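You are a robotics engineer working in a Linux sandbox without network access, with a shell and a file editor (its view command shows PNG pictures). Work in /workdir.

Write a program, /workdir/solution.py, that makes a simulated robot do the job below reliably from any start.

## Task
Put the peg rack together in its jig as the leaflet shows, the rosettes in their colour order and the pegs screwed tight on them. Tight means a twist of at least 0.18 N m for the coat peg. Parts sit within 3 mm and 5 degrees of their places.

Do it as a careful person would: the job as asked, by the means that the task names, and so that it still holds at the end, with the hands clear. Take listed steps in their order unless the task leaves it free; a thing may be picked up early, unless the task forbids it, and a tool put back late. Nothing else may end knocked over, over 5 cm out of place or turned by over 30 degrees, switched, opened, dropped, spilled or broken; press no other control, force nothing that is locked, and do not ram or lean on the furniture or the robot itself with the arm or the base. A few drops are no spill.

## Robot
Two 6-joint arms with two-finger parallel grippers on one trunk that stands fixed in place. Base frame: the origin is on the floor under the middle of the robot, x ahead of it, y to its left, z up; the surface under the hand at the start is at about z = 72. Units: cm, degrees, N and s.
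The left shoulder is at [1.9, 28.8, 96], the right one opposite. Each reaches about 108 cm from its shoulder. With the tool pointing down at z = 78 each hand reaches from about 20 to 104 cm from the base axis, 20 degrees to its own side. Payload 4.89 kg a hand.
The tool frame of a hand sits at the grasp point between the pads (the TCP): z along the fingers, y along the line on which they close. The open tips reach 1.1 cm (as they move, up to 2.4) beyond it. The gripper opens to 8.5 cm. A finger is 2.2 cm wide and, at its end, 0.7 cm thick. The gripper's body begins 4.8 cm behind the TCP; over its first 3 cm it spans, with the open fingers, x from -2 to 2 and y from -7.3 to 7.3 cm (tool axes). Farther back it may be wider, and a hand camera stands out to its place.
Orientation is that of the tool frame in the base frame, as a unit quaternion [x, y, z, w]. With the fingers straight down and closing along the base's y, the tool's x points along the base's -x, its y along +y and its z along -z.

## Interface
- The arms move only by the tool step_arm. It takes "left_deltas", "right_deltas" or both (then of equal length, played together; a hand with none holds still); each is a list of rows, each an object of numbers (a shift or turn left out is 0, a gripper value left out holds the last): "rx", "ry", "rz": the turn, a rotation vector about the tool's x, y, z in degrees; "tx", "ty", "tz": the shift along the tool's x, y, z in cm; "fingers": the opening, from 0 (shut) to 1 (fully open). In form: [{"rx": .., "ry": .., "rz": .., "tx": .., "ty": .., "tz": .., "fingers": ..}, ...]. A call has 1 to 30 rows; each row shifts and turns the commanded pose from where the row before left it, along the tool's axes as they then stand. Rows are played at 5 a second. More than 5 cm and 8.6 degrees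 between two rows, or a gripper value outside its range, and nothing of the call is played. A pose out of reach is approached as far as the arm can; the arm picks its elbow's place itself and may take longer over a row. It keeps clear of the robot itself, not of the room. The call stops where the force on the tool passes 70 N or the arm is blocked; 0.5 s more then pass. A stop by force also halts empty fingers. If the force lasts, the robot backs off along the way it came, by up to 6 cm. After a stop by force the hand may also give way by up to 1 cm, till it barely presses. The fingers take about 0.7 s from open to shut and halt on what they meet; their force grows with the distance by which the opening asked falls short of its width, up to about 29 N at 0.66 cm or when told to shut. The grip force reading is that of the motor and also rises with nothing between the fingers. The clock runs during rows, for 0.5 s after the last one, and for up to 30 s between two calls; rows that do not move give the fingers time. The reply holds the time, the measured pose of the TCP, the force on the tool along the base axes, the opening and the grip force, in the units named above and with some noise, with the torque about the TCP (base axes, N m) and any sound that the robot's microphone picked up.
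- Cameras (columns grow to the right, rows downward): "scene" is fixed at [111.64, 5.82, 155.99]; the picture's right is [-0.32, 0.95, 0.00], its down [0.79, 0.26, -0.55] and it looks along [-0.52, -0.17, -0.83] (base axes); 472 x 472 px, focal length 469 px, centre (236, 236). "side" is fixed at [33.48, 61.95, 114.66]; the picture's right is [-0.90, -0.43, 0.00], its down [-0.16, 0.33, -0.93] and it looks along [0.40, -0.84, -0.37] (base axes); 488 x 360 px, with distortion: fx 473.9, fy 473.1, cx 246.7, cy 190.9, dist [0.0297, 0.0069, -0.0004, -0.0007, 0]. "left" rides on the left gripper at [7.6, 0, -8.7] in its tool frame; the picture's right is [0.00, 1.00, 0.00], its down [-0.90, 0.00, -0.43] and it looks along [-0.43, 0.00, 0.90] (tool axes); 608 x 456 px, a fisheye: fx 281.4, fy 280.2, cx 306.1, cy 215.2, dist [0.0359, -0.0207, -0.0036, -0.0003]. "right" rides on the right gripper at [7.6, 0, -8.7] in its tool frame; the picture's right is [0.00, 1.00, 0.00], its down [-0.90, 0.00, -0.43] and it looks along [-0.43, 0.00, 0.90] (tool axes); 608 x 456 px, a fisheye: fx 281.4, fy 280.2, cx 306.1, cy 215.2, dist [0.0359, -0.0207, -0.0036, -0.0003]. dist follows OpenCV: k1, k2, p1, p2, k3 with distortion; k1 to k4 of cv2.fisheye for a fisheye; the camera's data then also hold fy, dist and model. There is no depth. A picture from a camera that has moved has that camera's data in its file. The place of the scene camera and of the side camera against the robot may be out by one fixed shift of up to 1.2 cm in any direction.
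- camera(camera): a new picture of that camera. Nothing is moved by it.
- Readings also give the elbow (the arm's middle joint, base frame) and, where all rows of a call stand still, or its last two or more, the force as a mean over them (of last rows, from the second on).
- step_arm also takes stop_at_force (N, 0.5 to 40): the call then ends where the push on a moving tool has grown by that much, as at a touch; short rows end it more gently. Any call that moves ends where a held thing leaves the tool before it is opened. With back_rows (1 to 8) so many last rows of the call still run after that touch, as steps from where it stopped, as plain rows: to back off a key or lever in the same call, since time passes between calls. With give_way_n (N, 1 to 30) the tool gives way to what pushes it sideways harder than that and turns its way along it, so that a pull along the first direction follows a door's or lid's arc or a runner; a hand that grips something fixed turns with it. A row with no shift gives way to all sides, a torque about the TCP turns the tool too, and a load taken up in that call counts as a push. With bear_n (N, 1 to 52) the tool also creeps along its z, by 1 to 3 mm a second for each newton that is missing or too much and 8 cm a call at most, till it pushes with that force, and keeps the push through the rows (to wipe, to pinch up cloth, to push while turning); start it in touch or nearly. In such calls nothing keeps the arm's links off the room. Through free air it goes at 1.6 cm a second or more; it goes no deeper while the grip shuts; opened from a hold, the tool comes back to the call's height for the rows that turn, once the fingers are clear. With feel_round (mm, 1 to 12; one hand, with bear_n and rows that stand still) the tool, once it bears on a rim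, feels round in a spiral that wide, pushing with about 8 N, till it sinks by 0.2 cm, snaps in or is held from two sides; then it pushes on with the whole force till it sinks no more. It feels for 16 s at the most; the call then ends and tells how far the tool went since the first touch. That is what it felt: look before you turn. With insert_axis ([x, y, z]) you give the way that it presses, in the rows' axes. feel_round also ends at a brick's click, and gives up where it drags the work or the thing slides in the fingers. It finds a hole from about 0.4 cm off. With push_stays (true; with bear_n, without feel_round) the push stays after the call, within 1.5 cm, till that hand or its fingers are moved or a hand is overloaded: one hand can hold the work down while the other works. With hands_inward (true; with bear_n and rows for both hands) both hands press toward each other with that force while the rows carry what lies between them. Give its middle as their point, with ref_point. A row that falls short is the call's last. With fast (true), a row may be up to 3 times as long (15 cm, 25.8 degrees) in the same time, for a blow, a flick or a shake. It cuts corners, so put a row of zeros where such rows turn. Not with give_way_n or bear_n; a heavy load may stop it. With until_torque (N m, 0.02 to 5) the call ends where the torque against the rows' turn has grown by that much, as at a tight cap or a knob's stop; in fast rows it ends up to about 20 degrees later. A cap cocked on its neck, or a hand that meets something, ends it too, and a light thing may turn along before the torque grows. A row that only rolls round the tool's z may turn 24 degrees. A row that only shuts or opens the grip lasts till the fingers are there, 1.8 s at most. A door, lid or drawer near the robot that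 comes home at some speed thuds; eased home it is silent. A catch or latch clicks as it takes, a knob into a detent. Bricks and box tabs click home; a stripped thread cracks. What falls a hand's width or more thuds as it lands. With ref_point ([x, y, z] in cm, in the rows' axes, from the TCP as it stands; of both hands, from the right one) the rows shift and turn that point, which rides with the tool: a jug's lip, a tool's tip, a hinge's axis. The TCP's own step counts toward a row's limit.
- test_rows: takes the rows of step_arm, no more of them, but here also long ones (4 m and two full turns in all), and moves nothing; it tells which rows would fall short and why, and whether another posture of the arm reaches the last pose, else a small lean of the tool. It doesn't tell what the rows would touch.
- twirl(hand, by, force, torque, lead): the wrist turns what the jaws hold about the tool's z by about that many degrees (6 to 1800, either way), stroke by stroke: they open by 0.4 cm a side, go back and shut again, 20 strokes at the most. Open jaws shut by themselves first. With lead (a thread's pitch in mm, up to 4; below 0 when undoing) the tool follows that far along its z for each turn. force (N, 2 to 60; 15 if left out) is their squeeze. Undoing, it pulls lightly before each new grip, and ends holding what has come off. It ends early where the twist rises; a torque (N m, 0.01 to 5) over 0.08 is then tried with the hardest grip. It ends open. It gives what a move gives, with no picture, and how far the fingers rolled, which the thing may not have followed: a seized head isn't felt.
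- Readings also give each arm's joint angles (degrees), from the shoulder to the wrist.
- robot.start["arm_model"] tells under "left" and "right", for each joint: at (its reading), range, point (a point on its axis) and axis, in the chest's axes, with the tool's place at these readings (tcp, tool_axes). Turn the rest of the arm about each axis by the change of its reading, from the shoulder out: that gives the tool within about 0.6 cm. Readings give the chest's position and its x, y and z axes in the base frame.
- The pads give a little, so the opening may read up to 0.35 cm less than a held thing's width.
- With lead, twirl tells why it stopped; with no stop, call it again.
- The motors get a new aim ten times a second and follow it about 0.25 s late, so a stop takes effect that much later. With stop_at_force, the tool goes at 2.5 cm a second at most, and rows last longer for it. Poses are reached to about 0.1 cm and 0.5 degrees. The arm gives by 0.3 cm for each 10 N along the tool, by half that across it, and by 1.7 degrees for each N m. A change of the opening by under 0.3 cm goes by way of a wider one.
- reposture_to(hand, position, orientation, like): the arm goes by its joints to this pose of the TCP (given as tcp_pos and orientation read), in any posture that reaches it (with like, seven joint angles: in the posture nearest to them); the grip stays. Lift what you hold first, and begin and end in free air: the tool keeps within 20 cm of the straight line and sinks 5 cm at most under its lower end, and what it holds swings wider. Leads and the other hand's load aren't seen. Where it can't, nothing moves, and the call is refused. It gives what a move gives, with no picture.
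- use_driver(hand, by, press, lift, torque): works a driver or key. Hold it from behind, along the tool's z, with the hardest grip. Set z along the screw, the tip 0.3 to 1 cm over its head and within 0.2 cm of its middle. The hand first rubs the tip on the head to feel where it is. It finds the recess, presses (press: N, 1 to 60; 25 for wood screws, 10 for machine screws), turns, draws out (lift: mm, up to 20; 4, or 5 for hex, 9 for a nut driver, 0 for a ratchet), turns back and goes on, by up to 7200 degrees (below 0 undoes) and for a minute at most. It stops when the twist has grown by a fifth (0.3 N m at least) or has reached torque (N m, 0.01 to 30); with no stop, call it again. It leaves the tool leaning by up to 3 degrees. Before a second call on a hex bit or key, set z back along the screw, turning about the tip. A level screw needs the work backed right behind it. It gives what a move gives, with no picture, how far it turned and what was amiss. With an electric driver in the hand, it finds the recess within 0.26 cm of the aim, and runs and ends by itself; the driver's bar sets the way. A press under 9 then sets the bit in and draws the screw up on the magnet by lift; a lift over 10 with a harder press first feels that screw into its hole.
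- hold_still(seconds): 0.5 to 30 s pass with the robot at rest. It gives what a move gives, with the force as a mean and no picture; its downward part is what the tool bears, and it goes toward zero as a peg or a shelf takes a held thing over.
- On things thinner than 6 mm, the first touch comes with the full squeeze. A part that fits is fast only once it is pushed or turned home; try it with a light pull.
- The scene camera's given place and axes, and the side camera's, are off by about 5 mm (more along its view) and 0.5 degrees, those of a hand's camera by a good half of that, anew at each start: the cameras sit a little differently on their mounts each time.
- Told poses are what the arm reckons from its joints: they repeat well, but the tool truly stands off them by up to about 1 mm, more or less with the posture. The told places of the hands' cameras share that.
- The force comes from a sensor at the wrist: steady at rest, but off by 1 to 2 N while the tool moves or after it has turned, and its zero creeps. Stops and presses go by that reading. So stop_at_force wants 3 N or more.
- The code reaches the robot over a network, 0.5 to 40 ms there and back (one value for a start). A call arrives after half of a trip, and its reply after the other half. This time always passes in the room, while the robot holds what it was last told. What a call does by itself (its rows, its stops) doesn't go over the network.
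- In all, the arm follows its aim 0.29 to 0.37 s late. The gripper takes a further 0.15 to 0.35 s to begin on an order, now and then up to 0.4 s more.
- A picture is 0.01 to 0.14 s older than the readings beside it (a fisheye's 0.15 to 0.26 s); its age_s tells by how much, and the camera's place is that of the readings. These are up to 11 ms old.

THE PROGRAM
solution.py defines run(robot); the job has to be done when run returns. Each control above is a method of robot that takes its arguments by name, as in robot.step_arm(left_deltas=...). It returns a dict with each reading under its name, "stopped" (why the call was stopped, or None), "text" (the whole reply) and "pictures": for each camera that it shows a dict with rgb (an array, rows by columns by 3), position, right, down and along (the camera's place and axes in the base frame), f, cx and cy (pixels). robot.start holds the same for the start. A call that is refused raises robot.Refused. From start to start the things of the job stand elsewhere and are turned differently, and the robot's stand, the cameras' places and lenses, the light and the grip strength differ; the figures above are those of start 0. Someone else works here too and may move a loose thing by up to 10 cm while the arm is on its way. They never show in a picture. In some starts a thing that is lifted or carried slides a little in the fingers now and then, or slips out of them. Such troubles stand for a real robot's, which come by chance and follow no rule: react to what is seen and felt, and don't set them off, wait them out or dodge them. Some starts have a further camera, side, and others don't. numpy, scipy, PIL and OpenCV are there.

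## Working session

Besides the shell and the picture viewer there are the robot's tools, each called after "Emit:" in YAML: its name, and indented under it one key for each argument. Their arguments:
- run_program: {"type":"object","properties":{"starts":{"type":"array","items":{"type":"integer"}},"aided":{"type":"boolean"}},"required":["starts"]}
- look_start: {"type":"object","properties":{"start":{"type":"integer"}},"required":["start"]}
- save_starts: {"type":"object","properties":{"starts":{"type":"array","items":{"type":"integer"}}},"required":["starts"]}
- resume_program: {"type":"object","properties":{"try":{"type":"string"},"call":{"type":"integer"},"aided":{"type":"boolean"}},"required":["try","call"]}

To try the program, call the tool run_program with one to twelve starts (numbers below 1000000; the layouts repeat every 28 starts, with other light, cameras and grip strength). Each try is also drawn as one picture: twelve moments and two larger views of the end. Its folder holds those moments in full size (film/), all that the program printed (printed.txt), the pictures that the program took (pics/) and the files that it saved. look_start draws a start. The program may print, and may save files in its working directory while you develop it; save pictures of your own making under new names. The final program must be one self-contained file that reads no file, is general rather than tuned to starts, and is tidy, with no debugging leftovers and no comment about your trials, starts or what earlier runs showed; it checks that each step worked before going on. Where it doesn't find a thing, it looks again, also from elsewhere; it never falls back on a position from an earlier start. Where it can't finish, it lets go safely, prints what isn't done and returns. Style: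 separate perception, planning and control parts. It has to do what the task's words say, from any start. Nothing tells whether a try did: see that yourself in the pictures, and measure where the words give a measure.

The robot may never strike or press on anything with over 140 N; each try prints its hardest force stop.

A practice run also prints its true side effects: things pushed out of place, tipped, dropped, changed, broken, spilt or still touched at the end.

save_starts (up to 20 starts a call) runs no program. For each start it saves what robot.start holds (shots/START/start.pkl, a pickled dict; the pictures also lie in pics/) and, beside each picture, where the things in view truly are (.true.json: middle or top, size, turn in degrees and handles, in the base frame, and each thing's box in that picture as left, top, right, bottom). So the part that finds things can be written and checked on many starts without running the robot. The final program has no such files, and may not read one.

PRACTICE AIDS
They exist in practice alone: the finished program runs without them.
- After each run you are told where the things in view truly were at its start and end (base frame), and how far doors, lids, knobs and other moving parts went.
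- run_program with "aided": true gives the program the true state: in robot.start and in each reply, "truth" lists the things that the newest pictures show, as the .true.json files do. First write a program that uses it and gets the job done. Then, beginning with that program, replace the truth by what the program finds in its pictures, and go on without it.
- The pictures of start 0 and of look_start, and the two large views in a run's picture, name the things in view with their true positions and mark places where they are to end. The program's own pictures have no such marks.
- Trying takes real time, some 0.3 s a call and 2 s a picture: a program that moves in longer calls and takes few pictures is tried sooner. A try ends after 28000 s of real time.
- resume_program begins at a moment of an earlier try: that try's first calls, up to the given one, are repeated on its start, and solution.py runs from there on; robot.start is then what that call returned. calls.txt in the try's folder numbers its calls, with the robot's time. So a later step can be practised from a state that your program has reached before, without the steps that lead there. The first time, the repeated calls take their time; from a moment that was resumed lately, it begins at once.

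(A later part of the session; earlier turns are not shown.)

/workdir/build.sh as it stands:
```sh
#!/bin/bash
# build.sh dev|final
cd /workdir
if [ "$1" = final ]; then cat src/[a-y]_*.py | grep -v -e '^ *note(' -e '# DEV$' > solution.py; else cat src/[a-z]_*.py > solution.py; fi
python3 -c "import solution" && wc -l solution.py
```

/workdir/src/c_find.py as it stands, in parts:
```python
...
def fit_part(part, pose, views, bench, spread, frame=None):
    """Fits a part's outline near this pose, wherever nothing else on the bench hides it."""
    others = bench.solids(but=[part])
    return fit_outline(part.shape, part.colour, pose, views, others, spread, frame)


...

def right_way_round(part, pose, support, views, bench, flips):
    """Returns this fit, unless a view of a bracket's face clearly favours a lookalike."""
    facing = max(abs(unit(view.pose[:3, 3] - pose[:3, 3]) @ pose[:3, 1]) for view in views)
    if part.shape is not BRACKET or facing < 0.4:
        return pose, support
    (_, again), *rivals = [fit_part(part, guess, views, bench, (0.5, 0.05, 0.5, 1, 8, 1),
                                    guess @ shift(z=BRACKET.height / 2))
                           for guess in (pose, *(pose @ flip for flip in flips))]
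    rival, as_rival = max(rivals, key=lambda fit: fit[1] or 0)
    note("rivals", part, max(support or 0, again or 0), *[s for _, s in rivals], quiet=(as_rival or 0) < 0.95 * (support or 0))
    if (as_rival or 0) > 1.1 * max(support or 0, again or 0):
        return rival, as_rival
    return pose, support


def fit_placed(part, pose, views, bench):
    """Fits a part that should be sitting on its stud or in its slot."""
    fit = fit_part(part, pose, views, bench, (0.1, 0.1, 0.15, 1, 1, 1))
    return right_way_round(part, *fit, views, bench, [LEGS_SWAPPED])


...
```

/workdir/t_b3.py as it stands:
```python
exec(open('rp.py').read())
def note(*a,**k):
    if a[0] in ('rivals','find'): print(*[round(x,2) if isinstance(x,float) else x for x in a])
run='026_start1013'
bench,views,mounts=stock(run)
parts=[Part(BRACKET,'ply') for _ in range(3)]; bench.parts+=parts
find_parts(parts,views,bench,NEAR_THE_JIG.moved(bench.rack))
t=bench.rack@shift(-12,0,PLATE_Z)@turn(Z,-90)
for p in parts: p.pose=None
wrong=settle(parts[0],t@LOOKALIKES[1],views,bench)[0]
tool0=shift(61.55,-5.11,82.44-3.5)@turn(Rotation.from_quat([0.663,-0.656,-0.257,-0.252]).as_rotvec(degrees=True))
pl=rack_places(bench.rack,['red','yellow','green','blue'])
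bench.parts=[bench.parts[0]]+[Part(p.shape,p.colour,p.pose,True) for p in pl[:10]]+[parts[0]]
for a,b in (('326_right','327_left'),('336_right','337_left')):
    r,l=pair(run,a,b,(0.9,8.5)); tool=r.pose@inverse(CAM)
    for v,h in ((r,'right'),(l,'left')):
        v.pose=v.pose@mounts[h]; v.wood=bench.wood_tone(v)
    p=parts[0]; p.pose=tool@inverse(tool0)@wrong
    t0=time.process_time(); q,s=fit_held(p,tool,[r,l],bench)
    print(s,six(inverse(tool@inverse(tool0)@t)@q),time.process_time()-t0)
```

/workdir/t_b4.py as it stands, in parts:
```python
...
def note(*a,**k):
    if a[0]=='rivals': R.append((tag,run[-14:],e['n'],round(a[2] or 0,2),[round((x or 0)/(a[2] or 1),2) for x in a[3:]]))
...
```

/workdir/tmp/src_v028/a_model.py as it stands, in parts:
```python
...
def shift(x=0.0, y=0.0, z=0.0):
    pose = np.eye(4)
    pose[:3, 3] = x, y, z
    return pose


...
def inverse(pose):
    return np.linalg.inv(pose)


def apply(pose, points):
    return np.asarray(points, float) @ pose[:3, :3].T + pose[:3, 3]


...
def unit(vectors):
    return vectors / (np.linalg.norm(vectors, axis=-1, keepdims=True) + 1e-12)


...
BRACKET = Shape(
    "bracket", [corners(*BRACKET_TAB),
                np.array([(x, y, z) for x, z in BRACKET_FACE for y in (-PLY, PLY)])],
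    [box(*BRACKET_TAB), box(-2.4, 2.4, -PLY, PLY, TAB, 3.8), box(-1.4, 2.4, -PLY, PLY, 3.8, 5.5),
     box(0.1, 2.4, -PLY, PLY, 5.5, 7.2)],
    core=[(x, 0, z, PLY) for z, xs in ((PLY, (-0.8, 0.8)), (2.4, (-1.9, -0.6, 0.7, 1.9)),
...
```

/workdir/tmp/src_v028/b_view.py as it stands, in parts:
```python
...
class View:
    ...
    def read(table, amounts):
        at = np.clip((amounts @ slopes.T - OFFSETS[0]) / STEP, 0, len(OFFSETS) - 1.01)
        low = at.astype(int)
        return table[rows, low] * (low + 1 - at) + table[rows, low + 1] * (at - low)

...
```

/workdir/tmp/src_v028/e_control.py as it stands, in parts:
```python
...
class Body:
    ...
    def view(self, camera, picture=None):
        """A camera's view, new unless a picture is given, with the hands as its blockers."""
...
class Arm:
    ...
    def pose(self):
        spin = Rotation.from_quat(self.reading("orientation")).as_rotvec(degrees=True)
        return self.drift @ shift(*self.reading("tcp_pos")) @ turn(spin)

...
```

View /workdir/tmp/o.png

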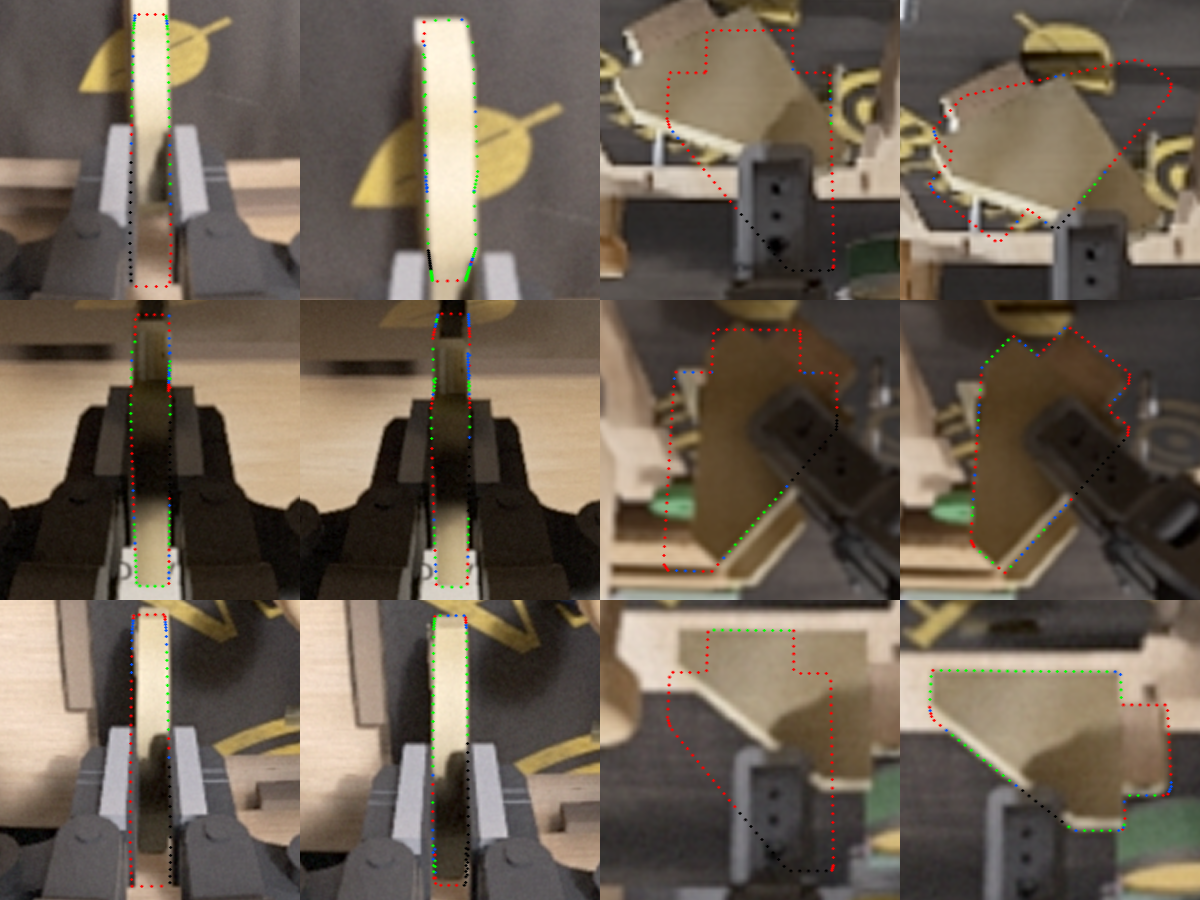

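```bash
cd /workdir && python3 - <<'EOF'
s=open('src/c_find.py').read()
a=s.index('def right_way_round'); b=s.index('def fit_placed')
s=s[:a]+'''def right_way_round(part, pose, support, views, bench, flips):
    """Returns this fit, unless the views of a bracket's face clearly favour a lookalike."""
    def fit(guess, among):
        middle = guess @ shift(z=BRACKET.height / 2)
        return fit_part(part, guess, among, bench, (0.5, 0.05, 0.5, 1, 8, 1), middle)

    facing = [view for view in views if abs(unit(apply(inverse(pose), view.pose[:3, 3]))[1]) > 0.4]
    if part.shape is not BRACKET or not facing:
        return pose, support
    as_it_is = fit(pose, facing)[1] or 0
    rival, as_rival = max((fit(pose @ flip, facing) for flip in flips), key=lambda f: f[1] or 0)
    note("rivals", part, as_it_is, as_rival, quiet=(as_rival or 0) < 0.95 * as_it_is)
    return fit(rival, views) if (as_rival or 0) > 1.2 * as_it_is else (pose, support)


'''+s[b:]
open('src/c_find.py','w').write(s)
EOF
python3 t_b3.py | tail -4; python3 t_b5.py | tail -1; (python3 t_b4.py 018 021 025 > tmp/a.txt & python3 t_b4.py 022 023 024 > tmp/b.txt; wait); cat tmp/a.txt tmp/b.txt
```

```text
rivals bracket 0.15 0.22
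0.3309832334086725 [ 0.05 -0.03  0.09  0.58  0.55  0.88] 0.4168617500000025
rivals bracket 0.19 0.28
0.4079468084302672 [ 0.19 -0.04  0.09  0.53 -0.97  1.02] 0.4185382949999976
0.2378314116086735 [-11.99  -8.99   1.7    0.01  -0.1  -89.61]
held 51
[[0.68]
 [0.79]
 [0.88]]
placed 51
[[0.51]
 [0.59]
 [0.68]]
held 65
[[0.72]
 [0.89]
 [2.93]]
placed 58
[[0.48]
 [0.6 ]
 [1.64]]
('held', 's/022_start401', 288, 0.12, [1.39])
('held', 's/023_start410', 427, 0.11, [2.93])
('held', 's/023_start417', 424, 0.16, [1.62])
('held', 's/023_start417', 428, 0.17, [1.94])
('held', 's/023_start417', 432, 0.19, [1.91])
('placed', 's/023_start417', 437, 0.17, [1.64])
```

```bash
cd /workdir; cat drop.py; cat jolt.py
```

```text
# ---- practice: the fingers open once on the way ----
DROPS = WHICH
_travel, _play, _pick, _fill = Job.travel, Body.play, Arm.grasp, Job.fill
def _rng(body): return DEV.setdefault("rng", np.random.default_rng(int(body.robot.start["pictures"]["scene"]["rgb"].sum())))
def _due(part): return DROPS.get(part.shape.name, 0) > 0 and part not in DEV.setdefault("dropped", [])
def _arm(arm, part, at): DROPS[part.shape.name] -= 1; DEV["dropped"].append(part); DEV["drop"] = (arm.hand, at)
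def travel(self, ends, opening=None):
    for arm in ends:
        if arm.load and distance(arm.pose, ends[arm]) > 3 and _due(arm.load): _arm(arm, arm.load, _rng(self.body).random())
    return _travel(self, ends, opening)
def pick(self, part, grip, width):
    if _due(part) and _rng(self.body).random() < .35: _arm(self, part, None)
    return _pick(self, part, grip, width)
def play(self, rows, **k):
    if DEV.get("drop") and self.arms[DEV["drop"][0]].load:
        hand, at = DEV.pop("drop"); R = rows[hand]; i = 1 if at is None else int(at * max(1, len(R) - 4))
        R[i]["fingers"] = (self.arms[hand].width + .8) / 8.5; R[:] = R[:i + 3] + [{"tx": 0.001} for _ in range(4)]; R[-2]["fingers"] = 0
        note("DROP", self.arms[hand].load, "lift" if at is None else i, len(R))
    return _play(self, rows, **k)
def fill(self, place):
    try:
        if place.shape.name not in DROPS: raise Trouble("")
        _fill(self, place)
    except Trouble as t: str(t) and print("SKIP", t); self.places.remove(place)
Job.travel, Body.play, Arm.grasp, Job.fill = travel, play, pick, fill

# ---- practice: the rack is believed to be elsewhere ----
_advance = Job.advance
def advance(self, place, parts):
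    r = _rng(self.body)
    if not DEV.get("jolted") and place.shape is ROSETTE and r.random() < .2:
        DEV["jolted"] = True; old = self.bench.rack; d = r.uniform(-3, 3, 3); self.bench.rack = old @ shift(*d[:2]) @ turn(Z, d[2]); print("JOLT", d)
        for thing in self.places + self.bench.parts:
            if thing.pose is not None and thing.shape is not LEAFLET: thing.pose = self.bench.rack @ inverse(old) @ thing.pose
    return _advance(self, place, parts)
Job.advance = advance
```

```bash
cd /workdir && ./build.sh dev && sed 's/WHICH/{"bracket": 2}/' drop.py >> solution.py && python3 -c "import solution"
```

```text
2019 solution.py
```

Emit:
run_program:
  starts: [440,441,442,443,444,445]
  aided: true

```text
start 440: the program ran to its end; ended at 779 s after 400 calls; force stops 0; side effects: none; picture: runs/029_start440/film.png
truly, at the start (base frame, cm): red rosette middle [84.5, 19.0, 74.3], turned -90.0 degrees; yellow rosette middle [72.5, 19.0, 74.3], turned -90.0 degrees; green rosette middle [90.5, 19.0, 74.3], turned -90.0 degrees; blue rosette middle [78.5, 19.0, 74.3], turned -90.0 degrees; shelf bracket middle [71.5, 1.0, 76.5], turned -90.0 degrees; shelf bracket middle [71.5, -8.0, 76.5], turned -90.0 degrees; shelf bracket middle [71.5, -17.0, 76.5], turned -90.0 degrees; rack shelf middle [93.3, -8.0, 77.1], turned -90.0 degrees; coat peg middle [72.2, -31.6, 75.7], turned -132.0 degrees; coat peg middle [88.6, -42.8, 73.2], turned -144.0 degrees; coat peg middle [70.5, -25.5, 75.7], turned 26.0 degrees; coat peg middle [90.5, -35.0, 75.7], turned -90.0 degrees; sanding block middle [95.0, 31.5, 73.5], turned -2.0 degrees; rack jig middle [81.5, -8.0, 73.3], turned -90.0 degrees; rack back middle [83.5, -8.0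, 74.7], turned -90.0 degrees; small scrubbing brush middle [94.5, 39.3, 73.7], turned 2.0 degrees
truly, at the end (base frame, cm): red rosette middle [84.6, 19.0, 74.3], turned -90.0 degrees; yellow rosette middle [72.5, 19.0, 74.3], turned -90.0 degrees; green rosette middle [90.5, 19.0, 74.3], turned -90.0 degrees; blue rosette middle [78.5, 19.0, 74.3], turned -90.0 degrees; shelf bracket middle [84.8, -8.0, 76.9], turned 0.0 degrees; shelf bracket middle [84.8, 10.0, 76.9], turned 0.0 degrees; shelf bracket middle [89.3, 9.0, 77.1], turned -178.0 degrees; rack shelf middle [93.3, -8.0, 77.1], turned -90.0 degrees; coat peg middle [72.2, -31.6, 75.7], turned -132.0 degrees; coat peg middle [88.6, -42.8, 73.2], turned -145.0 degrees; coat peg middle [70.5, -25.5, 75.7], turned 26.0 degrees; coat peg middle [90.5, -35.0, 75.7], turned -90.0 degrees; sanding block middle [95.0, 31.5, 73.5], turned -2.0 degrees; small scrubbing brush middle [94.5, 39.3, 73.7], turned 2.0 degrees; tin of wax middle [95.5, -58.0, 74.0], turned -90.0 degrees; rack back middle [83.5, -8.0, 74.7], turned -90.0 degrees
truly, parts that move: mist button slides from 0 (shut) to 5 (open) mm: -0 at the start, -0 to -0 on the way, -0 at the end
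Trouble: the bracket slipped out of the fingers.
Trouble: the bracket slipped out of the fingers.
Trouble: the bracket has slid too far in the fingers.
Trouble: the bracket has slid too far in the fingers.
Trouble: the bracket has slid too far in the fingers.
Trouble: the bracket is not where it was.
Trouble: there is no way to take hold of a bracket.
Trouble: there is no way to take hold of a bracket.
Trouble: there is no way to take hold of a bracket.
Trouble: there is no way to take hold of a bracket.
Trouble: there is no way to take hold of a bracket.
Trouble: there is no way to take hold of a bracket.
Trouble: there is no way to take hold of a bracket.
Trouble: there is no way to take hold of a bracket.
Trouble: there is no way to take hold of a bracket.
Trouble: there is no way to take hold of a bracket.
Trouble: there is no way to take hold of a bracket.
Trouble: there is no way to take hold of a bracket.
SKIP the bracket could not be fitted
The rack is assembled.
MB 290 cpu 240 clock 778.6 pics 122

start 441: the program ran to its end; ended at 241 s after 117 calls; force stops 0; side effects: none; picture: runs/029_start441/film.png
truly, at the start (base frame, cm): red rosette middle [69.5, 19.0, 74.3], turned -90.0 degrees; yellow rosette middle [57.5, 19.0, 74.3], turned -90.0 degrees; green rosette middle [75.5, 19.0, 74.3], turned -90.0 degrees; blue rosette middle [63.5, 19.0, 74.3], turned -90.0 degrees; shelf bracket middle [56.5, 1.0, 76.5], turned -90.0 degrees; shelf bracket middle [56.5, -8.0, 76.5], turned -90.0 degrees; shelf bracket middle [56.5, -17.0, 76.5], turned -90.0 degrees; rack shelf middle [78.3, -8.0, 77.1], turned -90.0 degrees; coat peg middle [61.3, -34.0, 75.7], turned -170.0 degrees; coat peg middle [52.1, -12.1, 74.8], turned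 -149.0 degrees; coat peg middle [62.4, -42.8, 73.2], turned 178.0 degrees; coat peg middle [77.7, -31.6, 75.7], turned 6.0 degrees; rack back middle [68.5, -8.0, 74.7], turned -90.0 degrees; rack jig middle [66.5, -8.0, 73.3], turned -90.0 degrees; sanding block middle [80.0, 31.5, 73.5], turned -2.0 degrees; rack leaflet middle [92.3, -1.0, 86.2], turned -96.0 degrees
truly, at the end (base frame, cm): red rosette middle [69.5, 19.0, 74.3], turned -90.0 degrees; yellow rosette middle [57.5, 19.0, 74.3], turned -90.0 degrees; green rosette middle [75.5, 19.0, 74.3], turned -90.0 degrees; blue rosette middle [63.5, 19.0, 74.3], turned -90.0 degrees; shelf bracket middle [69.7, 10.0, 76.9], turned 0.0 degrees; shelf bracket middle [69.7, -8.0, 76.9], turned 0.0 degrees; shelf bracket middle [69.7, -26.0, 76.9], turned 0.0 degrees; rack shelf middle [78.3, -8.0, 77.1], turned -90.0 degrees; coat peg middle [61.3, -34.0, 75.7], turned -170.0 degrees; coat peg middle [52.1, -12.1, 74.8], turned -149.0 degrees; coat peg middle [62.4, -42.8, 73.2], turned 178.0 degrees; coat peg middle [77.7, -31.6, 75.7], turned 6.0 degrees; sanding block middle [80.0, 31.5, 73.5], turned -2.0 degrees; small scrubbing brush middle [79.5, 39.3, 73.7], turned 2.0 degrees; rack back middle [68.5, -8.0, 74.7], turned -90.0 degrees; rack jig middle [66.5, -8.0, 73.3], turned -90.0 degrees
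Trouble: the bracket slipped out of the fingers.
Trouble: the bracket slipped out of the fingers.
The rack is assembled.
MB 289 cpu 68 clock 240.9 pics 37

start 442: the program ran to its end; ended at 490 s after 269 calls; force stops 0; side effects: none; picture: runs/029_start442/film.png
truly, at the start (base frame, cm): red rosette middle [64.5, 34.0, 74.3], turned -90.0 degrees; yellow rosette middle [52.5, 34.0, 74.3], turned -90.0 degrees; green rosette middle [70.5, 34.0, 74.3], turned -90.0 degrees; blue rosette middle [58.5, 34.0, 74.3], turned -90.0 degrees; shelf bracket middle [51.5, 16.0, 76.5], turned -90.0 degrees; shelf bracket middle [51.5, 7.0, 76.5], turned -90.0 degrees; shelf bracket middle [51.5, -2.0, 76.5], turned -90.0 degrees; rack shelf middle [73.3, 7.0, 77.1], turned -90.0 degrees; coat peg middle [50.9, -15.4, 75.7], turned 76.0 degrees; coat peg middle [53.5, -20.9, 75.7], turned 38.0 degrees; coat peg middle [65.7, -23.6, 75.7], turned -32.0 degrees; coat peg middle [79.2, -11.7, 74.8], turned -2.0 degrees; sanding block middle [75.0, 46.5, 73.5], turned -2.0 degrees; small scrubbing brush middle [74.5, 54.3, 73.7], turned 2.0 degrees; rack back middle [63.5, 7.0, 74.7], turned -90.0 degrees; rack jig middle [61.5, 7.0, 73.3], turned -90.0 degrees
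truly, at the end (base frame, cm): red rosette middle [64.5, 34.0, 74.3], turned -90.0 degrees; yellow rosette middle [52.5, 34.0, 74.3], turned -90.0 degrees; green rosette middle [70.5, 34.0, 74.3], turned -90.0 degrees; blue rosette middle [58.5, 34.0, 74.3], turned -90.0 degrees; shelf bracket middle [64.8, 7.0, 76.9], turned 0.0 degrees; shelf bracket middle [64.7, 25.0, 76.9], turned 0.0 degrees; shelf bracket middle [64.8, -11.0, 76.9], turned 0.0 degrees; rack shelf middle [73.3, 7.0, 77.1], turned -90.0 degrees; coat peg middle [50.9, -15.4, 75.7], turned 76.0 degrees; coat peg middle [53.5, -20.9, 75.7], turned 38.0 degrees; coat peg middle [65.7, -23.6, 75.7], turned -32.0 degrees; coat peg middle [79.2, -11.7, 74.8], turned -2.0 degrees; sanding block middle [75.0, 46.5, 73.5], turned -2.0 degrees; small scrubbing brush middle [74.5, 54.3, 73.7], turned 2.0 degrees; rack back middle [63.6, 7.0, 74.7], turned -90.0 degrees; tin of wax middle [75.5, -43.0, 74.0], turned -90.0 degrees
truly, parts that move: mist button slides from 0 (shut) to 5 (open) mm: -0 at the start, -0 to -0 on the way, -0 at the end
Trouble: the bracket slipped out of the fingers.
Trouble: the fingers did not close on the bracket.
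Trouble: the bracket slipped out of the fingers.
Trouble: the fingers did not close on the bracket.
Trouble: the bracket does not show in the fingers as it should.
Trouble: the bracket is not where it was.
The rack is assembled.
MB 399 cpu 130 clock 490.2 pics 104

start 443: the program ran to its end; ended at 471 s after 262 calls; force stops 0; side effects: none; picture: runs/029_start443/film.png
truly, at the start (base frame, cm): red rosette middle [69.5, 29.0, 74.3], turned -90.0 degrees; yellow rosette middle [57.5, 29.0, 74.3], turned -90.0 degrees; green rosette middle [75.5, 29.0, 74.3], turned -90.0 degrees; blue rosette middle [63.5, 29.0, 74.3], turned -90.0 degrees; shelf bracket middle [56.5, 11.0, 76.5], turned -90.0 degrees; shelf bracket middle [56.5, 2.0, 76.5], turned -90.0 degrees; shelf bracket middle [56.5, -7.0, 76.5], turned -90.0 degrees; rack shelf middle [78.3, 2.0, 77.1], turned -90.0 degrees; coat peg middle [54.8, -24.2, 75.7], turned 59.0 degrees; coat peg middle [56.6, -31.0, 74.8], turned -50.0 degrees; coat peg middle [59.5, -13.3, 75.7], turned -72.0 degrees; coat peg middle [75.0, -36.4, 74.8], turned 148.0 degrees; rack back middle [68.5, 2.0, 74.7], turned -90.0 degrees; rack jig middle [66.5, 2.0, 73.3], turned -90.0 degrees; sanding block middle [80.0, 41.5, 73.5], turned -2.0 degrees; small scrubbing brush middle [79.5, 49.3, 73.7], turned 2.0 degrees
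truly, at the end (base frame, cm): red rosette middle [69.5, 29.0, 74.3], turned -90.0 degrees; yellow rosette middle [57.5, 29.0, 74.3], turned -90.0 degrees; green rosette middle [75.5, 29.0, 74.3], turned -90.0 degrees; blue rosette middle [63.5, 29.0, 74.3], turned -90.0 degrees; shelf bracket middle [69.7, -16.0, 76.9], turned 0.0 degrees; shelf bracket middle [69.7, 20.0, 76.9], turned 0.0 degrees; shelf bracket middle [69.7, 2.0, 76.9], turned 0.0 degrees; rack shelf middle [78.3, 2.0, 77.1], turned -90.0 degrees; coat peg middle [54.8, -24.2, 75.7], turned 59.0 degrees; coat peg middle [56.6, -31.0, 74.8], turned -50.0 degrees; coat peg middle [59.5, -13.3, 75.7], turned -72.0 degrees; coat peg middle [75.0, -36.4, 74.8], turned 148.0 degrees; sanding block middle [80.0, 41.5, 73.5], turned -2.0 degrees; small scrubbing brush middle [79.5, 49.3, 73.7], turned 2.0 degrees; tin of wax middle [80.5, -48.0, 74.0], turned -90.0 degrees; rack back middle [68.5, 2.0, 74.7], turned -90.0 degrees
truly, parts that move: mist button slides from 0 (shut) to 5 (open) mm: -0 at the start, -0 to -0 on the way, -0 at the end
Trouble: the bracket slipped out of the fingers.
Trouble: the bracket slipped out of the fingers.
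Trouble: the bracket does not show in the fingers as it should.
The rack is assembled.
MB 429 cpu 155 clock 471.0 pics 118

start 444: the program ran to its end; ended at 299 s after 157 calls; force stops 0; side effects: none; picture: runs/029_start444/film.png
truly, at the start (base frame, cm): red rosette middle [84.5, 24.0, 74.3], turned -90.0 degrees; yellow rosette middle [72.5, 24.0, 74.3], turned -90.0 degrees; green rosette middle [90.5, 24.0, 74.3], turned -90.0 degrees; blue rosette middle [78.5, 24.0, 74.3], turned -90.0 degrees; shelf bracket middle [71.5, 6.0, 76.5], turned -90.0 degrees; shelf bracket middle [71.5, -3.0, 76.5], turned -90.0 degrees; shelf bracket middle [71.5, -12.0, 76.5], turned -90.0 degrees; rack shelf middle [93.3, -3.0, 77.1], turned -90.0 degrees; coat peg middle [73.4, -33.9, 75.7], turned -54.0 degrees; coat peg middle [83.6, -36.0, 74.8], turned 111.0 degrees; coat peg middle [73.0, -26.8, 75.7], turned 177.0 degrees; coat peg middle [92.6, -30.9, 75.7], turned -45.0 degrees; rack jig middle [81.5, -3.0, 73.3], turned -90.0 degrees; rack back middle [83.5, -3.0, 74.7], turned -90.0 degrees
truly, at the end (base frame, cm): red rosette middle [84.5, 24.0, 74.3], turned -90.0 degrees; yellow rosette middle [72.5, 24.0, 74.3], turned -90.0 degrees; green rosette middle [90.5, 24.0, 74.3], turned -90.0 degrees; blue rosette middle [78.5, 24.0, 74.3], turned -90.0 degrees; shelf bracket middle [84.8, 15.0, 76.9], turned 0.0 degrees; shelf bracket middle [84.7, -3.0, 76.9], turned 0.0 degrees; shelf bracket middle [84.8, -21.0, 76.9], turned 0.0 degrees; rack shelf middle [93.3, -3.0, 77.1], turned -90.0 degrees; coat peg middle [73.4, -33.9, 75.7], turned -54.0 degrees; coat peg middle [83.6, -36.0, 74.8], turned 111.0 degrees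; coat peg middle [73.0, -26.8, 75.7], turned 177.0 degrees; coat peg middle [92.6, -30.9, 75.7], turned -45.0 degrees; sanding block middle [95.0, 36.5, 73.5], turned -2.0 degrees; small scrubbing brush middle [94.5, 44.3, 73.7], turned 2.0 degrees; tin of wax middle [95.5, -53.0, 74.0], turned -90.0 degrees; rack back middle [83.5, -3.0, 74.7], turned -90.0 degrees
truly, parts that move: mist button slides from 0 (shut) to 5 (open) mm: -0 at the start, -0 to -0 on the way, -0 at the end
Trouble: the bracket slipped out of the fingers.
Trouble: the fingers did not close on the bracket.
Trouble: the bracket slipped out of the fingers.
Trouble: the fingers did not close on the bracket.
The rack is assembled.
MB 289 cpu 86 clock 298.9 pics 52

start 445: the program ran to its end; ended at 742 s after 355 calls; force stops 0; side effects: none; picture: runs/029_start445/film.png
truly, at the start (base frame, cm): red rosette middle [69.5, 34.0, 74.3], turned -90.0 degrees; yellow rosette middle [57.5, 34.0, 74.3], turned -90.0 degrees; green rosette middle [75.5, 34.0, 74.3], turned -90.0 degrees; blue rosette middle [63.5, 34.0, 74.3], turned -90.0 degrees; shelf bracket middle [56.5, 16.0, 76.5], turned -90.0 degrees; shelf bracket middle [56.5, 7.0, 76.5], turned -90.0 degrees; shelf bracket middle [56.5, -2.0, 76.5], turned -90.0 degrees; rack shelf middle [78.3, 7.0, 77.1], turned -90.0 degrees; coat peg middle [53.4, -14.9, 75.7], turned -117.0 degrees; coat peg middle [58.9, -10.5, 75.7], turned 82.0 degrees; coat peg middle [62.7, -24.9, 75.7], turned 40.0 degrees; coat peg middle [73.1, -15.8, 75.7], turned 82.0 degrees; sanding block middle [80.0, 46.5, 73.5], turned -2.0 degrees; small scrubbing brush middle [79.5, 54.3, 73.7], turned 2.0 degrees; rack back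 middle [68.5, 7.0, 74.7], turned -90.0 degrees; rack jig middle [66.5, 7.0, 73.3], turned -90.0 degrees
truly, at the end (base frame, cm): red rosette middle [69.5, 34.0, 74.3], turned -90.0 degrees; yellow rosette middle [57.5, 34.0, 74.3], turned -90.0 degrees; green rosette middle [75.5, 34.0, 74.3], turned -90.0 degrees; blue rosette middle [63.5, 34.0, 74.3], turned -90.0 degrees; shelf bracket middle [69.7, 25.1, 76.9], turned 0.0 degrees; shelf bracket middle [56.5, 0.7, 74.3], turned -90.0 degrees; shelf bracket middle [69.7, 7.0, 76.9], turned 0.0 degrees; rack shelf middle [78.3, 7.0, 77.1], turned -90.0 degrees; coat peg middle [53.4, -14.9, 75.7], turned -117.0 degrees; coat peg middle [58.9, -10.5, 75.7], turned 82.0 degrees; coat peg middle [62.7, -24.9, 75.7], turned 40.0 degrees; coat peg middle [73.1, -15.8, 75.7], turned 82.0 degrees; sanding block middle [80.0, 46.5, 73.5], turned -2.0 degrees; small scrubbing brush middle [79.5, 54.3, 73.7], turned 2.0 degrees; tin of wax middle [80.5, -43.0, 74.0], turned -90.0 degrees; rack back middle [68.5, 7.1, 74.7], turned -90.0 degrees
Trouble: the bracket slipped out of the fingers.
Trouble: the bracket slipped out of the fingers.
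Trouble: the bracket does not go into its place.
Trouble: the bracket does not go into its place.
Trouble: the bracket is not where it was.
Trouble: the bracket does not go into its place.
Trouble: there is no way to take hold of a bracket.
Trouble: there is no way to take hold of a bracket.
Trouble: there is no way to take hold of a bracket.
Trouble: there is no way to take hold of a bracket.
Trouble: there is no way to take hold of a bracket.
Trouble: there is no way to take hold of a bracket.
Trouble: there is no way to take hold of a bracket.
Trouble: there is no way to take hold of a bracket.
Trouble: there is no way to take hold of a bracket.
Trouble: there is no way to take hold of a bracket.
Trouble: there is no way to take hold of a bracket.
Trouble: there is no way to take hold of a bracket.
SKIP the bracket could not be fitted
The rack is assembled.
MB 293 cpu 240 clock 742.1 pics 126
```

```bash
cd /workdir; ./build.sh final; cat lg.sh; grep -v -e "\] look" runs/029_start445/notes.txt | sed -n '/DROP/,$p' | cut -c1-190 | head -95
```

```text
1949 solution.py
#!/bin/bash
# lg.sh run pattern
grep -E "${2:-.}" runs/$1/notes.txt | grep -v "] look" | sed 's/  */ /g; s/\[ /[/g; s/ \]/]/g; s/reply the [a-z]* tool went since the first touch/went/; s/| stopped in row 3 ([a-z]* hand): it sank and bears again, or is held from two sides/sank/; s/true-believed/tb/; s/reply stopped in row \([0-9]*\) ([a-z]* hand): the torque grew by the amount asked/TQ\1/; s/-0\. /0 /g; s/ 0\. / 0 /g' | cut -c1-${3:-170}
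[28 p12 83s] DROP bracket lift 7
[29 p12 86s] trouble the bracket slipped out of the fingers
[38 p15 97s] rivals bracket 0.03 0.03
[38 p15 97s] in slot? bracket 0.02 [ 0.04 -0.13  0.   -0.16 -0.03 -0.27]
[38 p15 97s] rivals bracket 0.03 0.05
[38 p15 97s] in slot? bracket 0.04 [   4.15    0.06    4.05 -127.76    0.94  126.39]
[38 p15 97s] rivals bracket 0.07 0.07
[38 p15 97s] in slot? bracket 0.03 [-0.   -0.04  0.13  0.08 -0.09 -0.05]
[38 p15 97s] find bracket 0.46 [-12.09   9.01   1.8 ] 0.0 True
[38 p15 97s] ==== transfer bracket 0.61 left True [-12.09   8.21   4.6   -0.    -0.   -89.95] [ 2.05 18.    5.   -0.   -0.   -0.  ]
[41 p16 106s] relook bracket 0.5 [ 0.06  0.05 -0.    0.    0.    0.08] | true-believed [ 0.1  0.  -0. ] tilt 0
[44 p16 110s] gripped bracket 0.94 [ 0.02 -0.02  0.03 -0.08 -0.08 -0.02]
[49 p18 118s] held bracket 0.27 [-0.09  0.07 -0.05 -0.31 -0.36  0.23] | true-believed [0.12 0.12 0.03] tilt 0
[51 p18 122s] seat touch True 0.03
[54 p20 125s] placed bracket 0.4 [ 0.    0.   -0.17  0.12  0.25  0.12] | true-believed [-0.05  0.    0.17] tilt 0
[54 p20 125s] ==== transfer bracket 0.77 right True [-12.04  -9.75   4.6    0.    -0.   -89.94] [ 2.05 -0.    5.   -0.   -0.   -0.  ]
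[57 p21 134s] relook bracket 0.46 [-0.04  0.02 -0.    0.   -0.   -0.89] | true-believed [ 0.02 -0.03 -0.  ] tilt 0
[60 p21 138s] gripped bracket 0.86 [ 0.06  0.08 -0.06  0.   -0.   -0.12]
[61 p21 140s] DROP bracket 10 17
[62 p21 144s] trouble the bracket slipped out of the fingers
[69 p24 154s] in slot? bracket 0.02 [-0.07  0.03  0.   -0.05 -0.13  0.09]
[69 p24 154s] rivals bracket 0.04 0.06
[69 p24 154s] in slot? bracket 0.06 [   4.      0.03    3.6   124.32    0.79 -129.88]
[69 p24 154s] find bracket 0.46 [2.29 3.62 0.45] 90.0 True
[69 p24 154s] ==== transfer bracket 0.77 right True [-12.01  -0.76   4.6    0.     0.   -90.36] [ 2.05 -0.    5.   -0.   -0.   -0.  ]
[72 p25 166s] relook bracket 0.46 [-0.   -0.02  0.    0.   -0.   -0.18] | true-believed [ 0.   -0.03 -0.  ] tilt 0
[75 p25 171s] gripped bracket 0.86 [-0.04  0.   -0.04  0.    0.32  0.15]
[80 p27 178s] held bracket 0.27 [-0.02  0.04  0.08 -0.36 -0.46  0.12] | true-believed [ 0.1   0.17 -0.03] tilt 0
[82 p27 180s] seat touch True 2.24
[83 p27 182s] seat borne [ 0.11  0.04  2.22  0.13 -0.24 -0.22]
[84 p27 187s] reply the right tool went since the first touch: [-0.01, -0.61, -0.65] | stopped in row 3 (right hand): it sank and bears again, or is held from two sides
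[84 p27 187s] seat felt [ 0.15 -0.84  1.58 -2.51 -0.81  0.25]
[89 p29 191s] held bracket 0.28 [-0.03  0.04 -0.01  0.24 -0.08 -0.29] | true-believed [-0.    0.05  0.  ] tilt 1
[91 p29 193s] seat touch True 2.27
[92 p29 195s] seat borne [ 0.02 -0.02  2.26 -0.11  0.02 -0.06]
[93 p29 200s] reply the right tool went since the first touch: [0.05, -0.59, -0.75] | stopped in row 3 (right hand): it sank and bears again, or is held from two sides
[93 p29 200s] seat felt [ 0.12 -0.83  1.49 -2.05 -0.32  0.75]
[98 p31 204s] held bracket 0.28 [ 0.07 -0.02  0.03  0.26  0.06 -0.28] | true-believed [-0.1  -0.04  0.  ] tilt 1
[100 p31 207s] seat touch True 2.26
[101 p31 208s] seat borne [ 0.04  0.07  2.25  0.21 -0.15  0.2 ]
[102 p31 216s] reply the right tool went since the first touch: [0.37, -0.62, -0.52] | stopped in row 3 (right hand): it sank and bears again, or is held from two sides
[102 p31 216s] seat felt [ 0.43 -0.67  1.73 -0.82 -0.26  0.77]
[103 p31 217s] trouble the bracket does not go into its place
[122 p41 245s] jig 0.64 [68.75  7.25 74.7 ] [0. 0. 0.]
[122 p41 245s] calibrate (([ 0.  , -0.02, -0.01, -0.03,  0.  ,  0.02]), ([68.59,  7.04, 74.69,  0.  ,  0.  ,  0.11]), 0.61) (([ 0.05, -0.03, -0.01, -0.05, -0.04, -0.01]), ([68.53,  7.07, 74.
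[129 p44 277s] in slot? bracket 0.01 [-0.01 -0.06 -0.01 -0.15  0.    0.05]
[129 p44 277s] rivals bracket 0.03 0.07
[129 p44 277s] in slot? bracket 0.06 [   3.87   -0.01    3.49  122.7    -0.1  -131.67]
[129 p44 277s] find bracket 0.41 [-12.02   0.06   1.8 ] 0.0 True
[129 p44 277s] ==== transfer bracket 0.77 left True [-12.02   0.86   4.6   -0.    -0.    89.8 ] [ 2.05 -0.    5.   -0.   -0.   -0.  ]
[132 p45 287s] relook bracket 0.51 [-0.01 -0.01  0.   -0.    0.   -0.08] | true-believed [ 0.02  0.06 -0.  ] tilt 0
[135 p45 292s] gripped bracket 0.86 [ 0.05 -0.07 -0.03 -0.08 -0.08 -0.06]
[140 p47 299s] held bracket 0.23 [ 0.03  0.05  0.03  0.11 -0.45  0.07] | true-believed [ 0.01 -0.02 -0.06] tilt 0
[142 p47 301s] seat touch True 2.26
[143 p47 303s] seat borne [ 0.08 -0.16  2.23 -0.34 -0.11  0.2 ]
[144 p47 311s] reply the left tool went since the first touch: [0.07, -0.61, -0.8] | stopped in row 3 (left hand): it sank and bears again, or is held from two sides
[144 p47 311s] seat felt [ 0.17 -0.85  1.41 -1.02 -0.34  1.24]
[149 p49 315s] held bracket 0.26 [-0.02  0.03 -0.    0.01 -0.22  0.08] | true-believed [0.07 0.05 0.04] tilt 1
[151 p49 318s] seat touch True 2.28
[152 p49 319s] seat borne [ 0.06 -0.16  2.22 -0.34 -0.21 -0.11]
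[153 p49 328s] reply the left tool went since the first touch: [-0.33, -0.42, -0.6] | stopped in row 3 (left hand): it sank and bears again, or is held from two sides
[153 p49 328s] seat felt [-0.3  -0.68  1.6  -1.25 -0.21  1.85]
[158 p51 332s] held bracket 0.28 [ 0.01 -0.   -0.03  0.53 -0.1  -0.22] | true-believed [-0.   -0.12  0.05] tilt 1
[160 p51 334s] seat touch True 2.32
[161 p51 336s] seat borne [-0.01 -0.03  2.3  -0.18 -0.08 -0.14]
[162 p51 349s] reply the left tool went since the first touch: [0.4, -0.53, -0.87] | stopped in row 3 (left hand): it sank and bears again, or is held from two sides
[162 p51 349s] seat felt [ 0.29 -0.91  1.43 -3.16  0.72  0.46]
[163 p51 350s] trouble the bracket does not go into its place
[182 p61 378s] jig 0.63 [68.75  7.25 74.7 ] [0. 0. 0.]
[182 p61 378s] calibrate (([ 0.  ,  0.01,  0.03,  0.02, -0.03,  0.  ]), ([68.58,  7.09, 74.69,  0.  ,  0.  ,  0.08]), 0.62) (([-0.02, -0.  , -0.01,  0.02,  0.01, -0.02]), ([68.48,  7.11, 74.
[189 p64 408s] gone? bracket 0.2 [2.29 3.62 0.45]
[189 p64 408s] gone? bracket 0.14 [2.29 3.62 0.45]
[189 p64 408s] in slot? bracket 0.02 [-0.01 -0.02 -0.   -0.05 -0.   -0.05]
[189 p64 408s] rivals bracket 0.03 0.07
[189 p64 408s] in slot? bracket 0.06 [   3.9    -0.01    3.49  123.11   -0.15 -131.27]
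[189 p64 408s] find bracket 0.41 [-11.99   0.     1.8 ] 0.0 True
[189 p64 408s] ==== transfer bracket 0.77 left True [-11.99   0.8    4.6    0.    -0.    89.94] [ 2.05 -0.    5.   -0.   -0.   -0.  ]
[192 p65 418s] relook bracket 0.5 [-0.06  0.02  0.    0.   -0.    0.22] | true-believed [-0.01 -0.08 -0.  ] tilt 0
[192 p65 418s] gone? bracket 0.09 [2.29 3.62 0.45]
[192 p65 418s] trouble the bracket is not where it was
[199 p68 427s] in slot? bracket 0.01 [ 0.03  0.03  0.04  0.03  0.18 -0.02]
[199 p68 427s] rivals bracket 0.02 0.07
[199 p68 427s] in slot? bracket 0.07 [   4.11   -0.02    3.31  121.07   -0.4  -132.41]
[199 p68 427s] find bracket 0.47 [2.07 3.17 0.45] 90.0 True
[199 p68 427s] ==== transfer bracket 0.77 left True [-12.01   0.75   4.6    0.    -0.    90.16] [ 2.05 -0.    5.   -0.   -0.   -0.  ]
[202 p69 437s] relook bracket 0.48 [ 0.03  0.   -0.   -0.    0.   -0.04] | true-believed [ 0.01 -0.03 -0.  ] tilt 0
[205 p69 441s] gripped bracket 0.94 [ 0.01 -0.01 -0.03  0.   -0.16 -0.15]
[210 p71 449s] held bracket 0.22 [ 0.03  0.05  0.03  0.09 -0.47  0.1 ] | true-believed [-0.02 -0.03 -0.07] tilt 0
[212 p71 451s] seat touch True 2.28
[213 p71 453s] seat borne [ 0.09 -0.08  2.25  0.03 -0.24 -0.04]
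[214 p71 459s] reply the left tool went since the first touch: [-0.14, -0.41, -0.87] | stopped in row 3 (left hand): it sank and bears again, or is held from two sides
[214 p71 459s] seat felt [ 0.   -0.87  1.39 -3.18 -0.93  0.54]
[219 p73 463s] held bracket 0.26 [ 0.02  0.02 -0.03  0.16  0.02 -0.02] | true-believed [ 0.03 -0.05  0.06] tilt 1
[221 p73 465s] seat touch True 2.28
[222 p73 467s] seat borne [ 0.06 -0.19  2.18 -0.48  0.01  0.08]
```

```bash
cd /workdir && ./lg.sh 029_start445 "transfer|trouble|find |gripped|held|set down" 150 | awk -F'[[ ]' '$2>225' | head -24; echo; ./lg.sh 029_start440 "DROP|transfer|trouble|find b|gripped|held|set down|rivals bracket 0.[1-9]" 150 | sed -n '/DROP/,$p' | head -60
```

```text
[228 p75 475s] held bracket 0.26 [0. 0.01 0.01 0.35 -0.09 -0.15] | tb [-0.03 -0.12 -0.01] tilt 1
[232 p75 493s] went: [-0.34, -0.59, -0.85] sank
[233 p75 494s] trouble the bracket does not go into its place
[259 p88 553s] find bracket 0.38 [1.54 0.98 3.47] 21.04 True
[259 p88 553s] find bracket 0.34 [-11.94 -6.37 -0.51] 131.56 True
[259 p88 553s] ==== transfer bracket 0.33 left True [3.02 1.65 5.89 -15.15 14.59 -1.4] [2.05 0 5. 0 0 -0.]
[265 p89 566s] gripped bracket 0.94 [0. -0.09 0.09 0.49 -0.2 0.08]
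[270 p91 571s] held bracket 0.26 [-0.02 0.07 0.08 0.22 -0.01 0.04] | tb [0.11 -0.04 -0.18] tilt 2
[274 p91 579s] went: [-0.1, -0.02, -1.18] sank
[277 p93 581s] trouble there is no way to take hold of a bracket
[284 p96 592s] find bracket 0.34 [-11.96 -6.34 -0.58] 130.93 True
[284 p96 592s] trouble there is no way to take hold of a bracket
[291 p99 606s] find bracket 0.34 [-11.96 -6.32 -0.57] 131.59 True
[291 p99 606s] trouble there is no way to take hold of a bracket
[298 p102 620s] find bracket 0.34 [-11.96 -6.34 -0.56] 131.38 True
[298 p102 620s] trouble there is no way to take hold of a bracket
[305 p105 634s] find bracket 0.35 [-11.94 -6.35 -0.59] 131.13 True
[305 p105 634s] trouble there is no way to take hold of a bracket
[312 p108 647s] find bracket 0.34 [-11.92 -6.31 -0.59] 131.43 True
[312 p108 647s] trouble there is no way to take hold of a bracket
[319 p111 660s] find bracket 0.35 [-11.96 -6.35 -0.56] 130.85 True
[319 p111 660s] trouble there is no way to take hold of a bracket
[326 p114 674s] find bracket 0.34 [-11.95 -6.33 -0.58] 131.41 True
[326 p114 674s] trouble there is no way to take hold of a bracket

[29 p12 85s] DROP bracket 8 15
[30 p12 90s] trouble the bracket slipped out of the fingers
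[37 p15 96s] find bracket 0.4 [-2.08 19.07 0.45] 90.0 True
[37 p15 96s] ==== transfer bracket 0.91 left True [-12.03 -0.82 4.6 0 0. -90.68] [2.05 18. 5. 0 0 -0.]
[43 p16 109s] gripped bracket 0.87 [0.01 0.01 0.04 0.16 -0.16 -0.02]
[44 p16 110s] DROP bracket 8 15
[45 p16 115s] trouble the bracket slipped out of the fingers
[52 p19 121s] find bracket 0.48 [5.01 13.26 0.45] 90.0 True
[52 p19 121s] ==== transfer bracket 1.5 left True [-12.03 -9.77 4.6 0 0 -90.22] [2.05 18. 5. 0 0 -0.]
[58 p20 136s] gripped bracket 0.87 [0. -0.04 0.12 -0.16 0 0.17]
[63 p22 144s] held bracket 0.35 [-0.03 0.03 -0.16 -0.05 0.44 0.11] | tb [0.05 -0.04 0.16] tilt 0
[67 p22 150s] went: [-0.09, 0.0, -0.99] sank
[72 p24 154s] held bracket 0.4 [0 0.02 -0.03 0.57 0.26 -0.19] | tb [-0.05 -0.04 -0.05] tilt 1
[79 p26 178s] ==== transfer bracket 18.63 left False [-3.11 15.09 2.63 9.88 -12.76 75.03] [-11.5 13.89 0.83 11.77 -11.77 89.44]
[85 p27 193s] gripped bracket 2.6 [0 -0.01 -0.02 -0.05 -0.2 -0.03]
[90 p29 198s] held bracket 0.38 [-0.09 -0.01 -0.02 -0.01 1.11 0.06] | tb [-0.04 0 -0.09] tilt 91
[94 p30 204s] set down 0.4 [0 0 0.02 0 0.26 -0.]
[96 p30 207s] ==== transfer bracket 10.22 left False [-11.49 17.85 0.78 -35.08 35.24 84.68] [-14.13 9. 1.63 0 -45. -0.]
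[102 p31 218s] gripped bracket 4.8 [0. -0.06 -0.01 0.17 0.41 0.06]
[107 p33 224s] held bracket 0.3 [-0.07 0.06 0.06 0.49 -0.4 -0.08] | tb [0.07 -0.01 -0.01] tilt 0
[111 p34 231s] set down 0.35 [0.12 -0.1 0 0. 0 -2.37]
[113 p34 233s] ==== transfer bracket 0.96 right True [-12.13 8.08 4.6 0 0 -92.37] [2.05 0 5. 0 0 -0.]
[119 p35 246s] gripped bracket 0.93 [-0.03 -0.07 -0.02 -0.16 0 0.09]
[124 p37 252s] held bracket 0.3 [0.05 0.06 0.03 0.44 0.33 -0.15] | tb [-0.06 0.07 -0.05] tilt 0
[137 p42 270s] find bracket 0.36 [5.19 17.67 2.35] 90.0 True
[137 p42 270s] ==== transfer bracket 22.94 left False [0.47 13.73 2.66 -1.54 -29.97 -5.75] [-11.5 13.44 0.86 23.51 -23.51 87.75]
[143 p43 290s] gripped bracket 2.6 [0.02 -0.06 -0.04 0.04 0.06 -0.26]
[148 p45 298s] held bracket 0.24 [-0.09 -0.01 -0.01 0.12 0.95 0.09] | tb [-0.02 0.07 -0.06] tilt 90
[152 p46 304s] set down 0.46 [-0.04 0 -0.07 0 -0.67 0.]
[154 p46 306s] ==== transfer bracket 14.58 left False [-11.58 17.76 0.78 -35.44 35.02 85.55] [-14.13 9. 1.63 0 -45. -0.]
[160 p47 321s] gripped bracket 4.8 [-0.02 0.05 -0.01 0 -0.39 -0.2]
[165 p49 329s] held bracket 0.29 [0.02 0.07 0.08 0.07 -0.04 -0.04] | tb [0.05 0.05 -0.13] tilt 0
[169 p50 335s] set down 0.34 [0.14 -0.07 0 0. 0 -1.78]
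[171 p50 337s] ==== transfer bracket 5.35 left True [-12.04 9.96 3. 0 0 -91.78] [0.15 18. 3.4 0 0 -0.]
[177 p51 349s] gripped bracket 0.87 [0.05 0 0.04 -0.24 0.41 0.21]
[183 p53 359s] held bracket 0.18 [0 0.01 0 -0.38 -0.02 0.2] | tb [-1.75 0.07 1.04] tilt 45
[183 p53 359s] held bracket 0.21 [0.43 0.03 -0.79 -0.41 -1.13 0.22] | tb [-1.75 0.07 1.04] tilt 45
[183 p53 359s] held bracket 0.23 [0.73 0.04 -0.89 -0.35 -9.52 0.19] | tb [-1.75 0.07 1.04] tilt 45
[183 p53 359s] trouble the bracket has slid too far in the fingers
[192 p56 371s] find bracket 0.35 [-4.26 21.04 -0.05] 75.43 True
[192 p56 371s] ==== transfer bracket 34.73 left False [-4.69 22.31 0.89 -0.46 20.65 119.35] [-10.68 18. 0.08 0 -15. -0.]
[198 p57 392s] gripped bracket 7.19 [0.01 -0.05 -0.02 -0.03 -0.23 0.1]
[203 p59 399s] held bracket 0.22 [-0.01 0.07 0.02 0.55 0.74 0.02] | tb [-0.11 0.07 0.04] tilt 92
[207 p60 405s] set down 0.38 [-0.12 0 -0.02 0 0.74 -0.]
[209 p60 408s] ==== transfer bracket 14.73 left False [-11.58 17.81 0.78 -34.89 35.34 84.23] [-14.13 9. 1.63 0 -45. -0.]
[215 p61 423s] gripped bracket 4.8 [0.01 -0.02 -0.04 0.27 0.04 0.26]
[220 p63 430s] held bracket 0.29 [-0.01 0.08 0.1 0.35 -0.26 -0.1] | tb [0.08 -0.01 -0.06] tilt 1
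[224 p64 436s] set down 0.31 [0.08 -0.11 0 0. 0 -3.33]
[226 p64 438s] ==== transfer bracket 5.36 left True [-12.05 10.02 3. 0 0 -93.33] [0.15 18. 3.4 0 0 -0.]
[232 p65 450s] gripped bracket 0.87 [0.04 0 -0.05 -0.08 -0.24 -0.28]
[238 p67 461s] held bracket 0.16 [0.05 0.03 -0.04 -0.4 0.14 0.27] | tb [-0.97 0.06 1.] tilt 31
[238 p67 461s] held bracket 0.18 [0.4 0.04 0.06 -0.34 -3.42 0.23] | tb [-0.97 0.06 1.] tilt 31
[238 p67 461s] held bracket 0.33 [0.91 0.06 -0.59 0.02 -28.87 0.11] | tb [-0.97 0.06 1.] tilt 31
[238 p67 461s] trouble the bracket has slid too far in the fingers
[252 p70 484s] find bracket 0.44 [-12.05 9.07 1.8] 0.0 True
[252 p70 484s] ==== transfer bracket 5.34 left True [-12.04 10.17 3. 0 0 -90.93] [0.15 18. 3.4 0 0 -0.]
[258 p71 500s] gripped bracket 0.87 [-0.04 -0.02 -0.04 -0.08 0.24 0.04]
[264 p73 511s] held bracket 0.14 [-0.01 0.02 -0.04 -0.45 -0.04 0.26] | tb [-1.49 0.03 0.98] tilt 41
[264 p73 511s] held bracket 0.21 [0.39 0.03 -0.79 -0.45 -1.03 0.27] | tb [-1.49 0.03 0.98] tilt 41
[264 p73 511s] trouble the bracket has slid too far in the fingers
```

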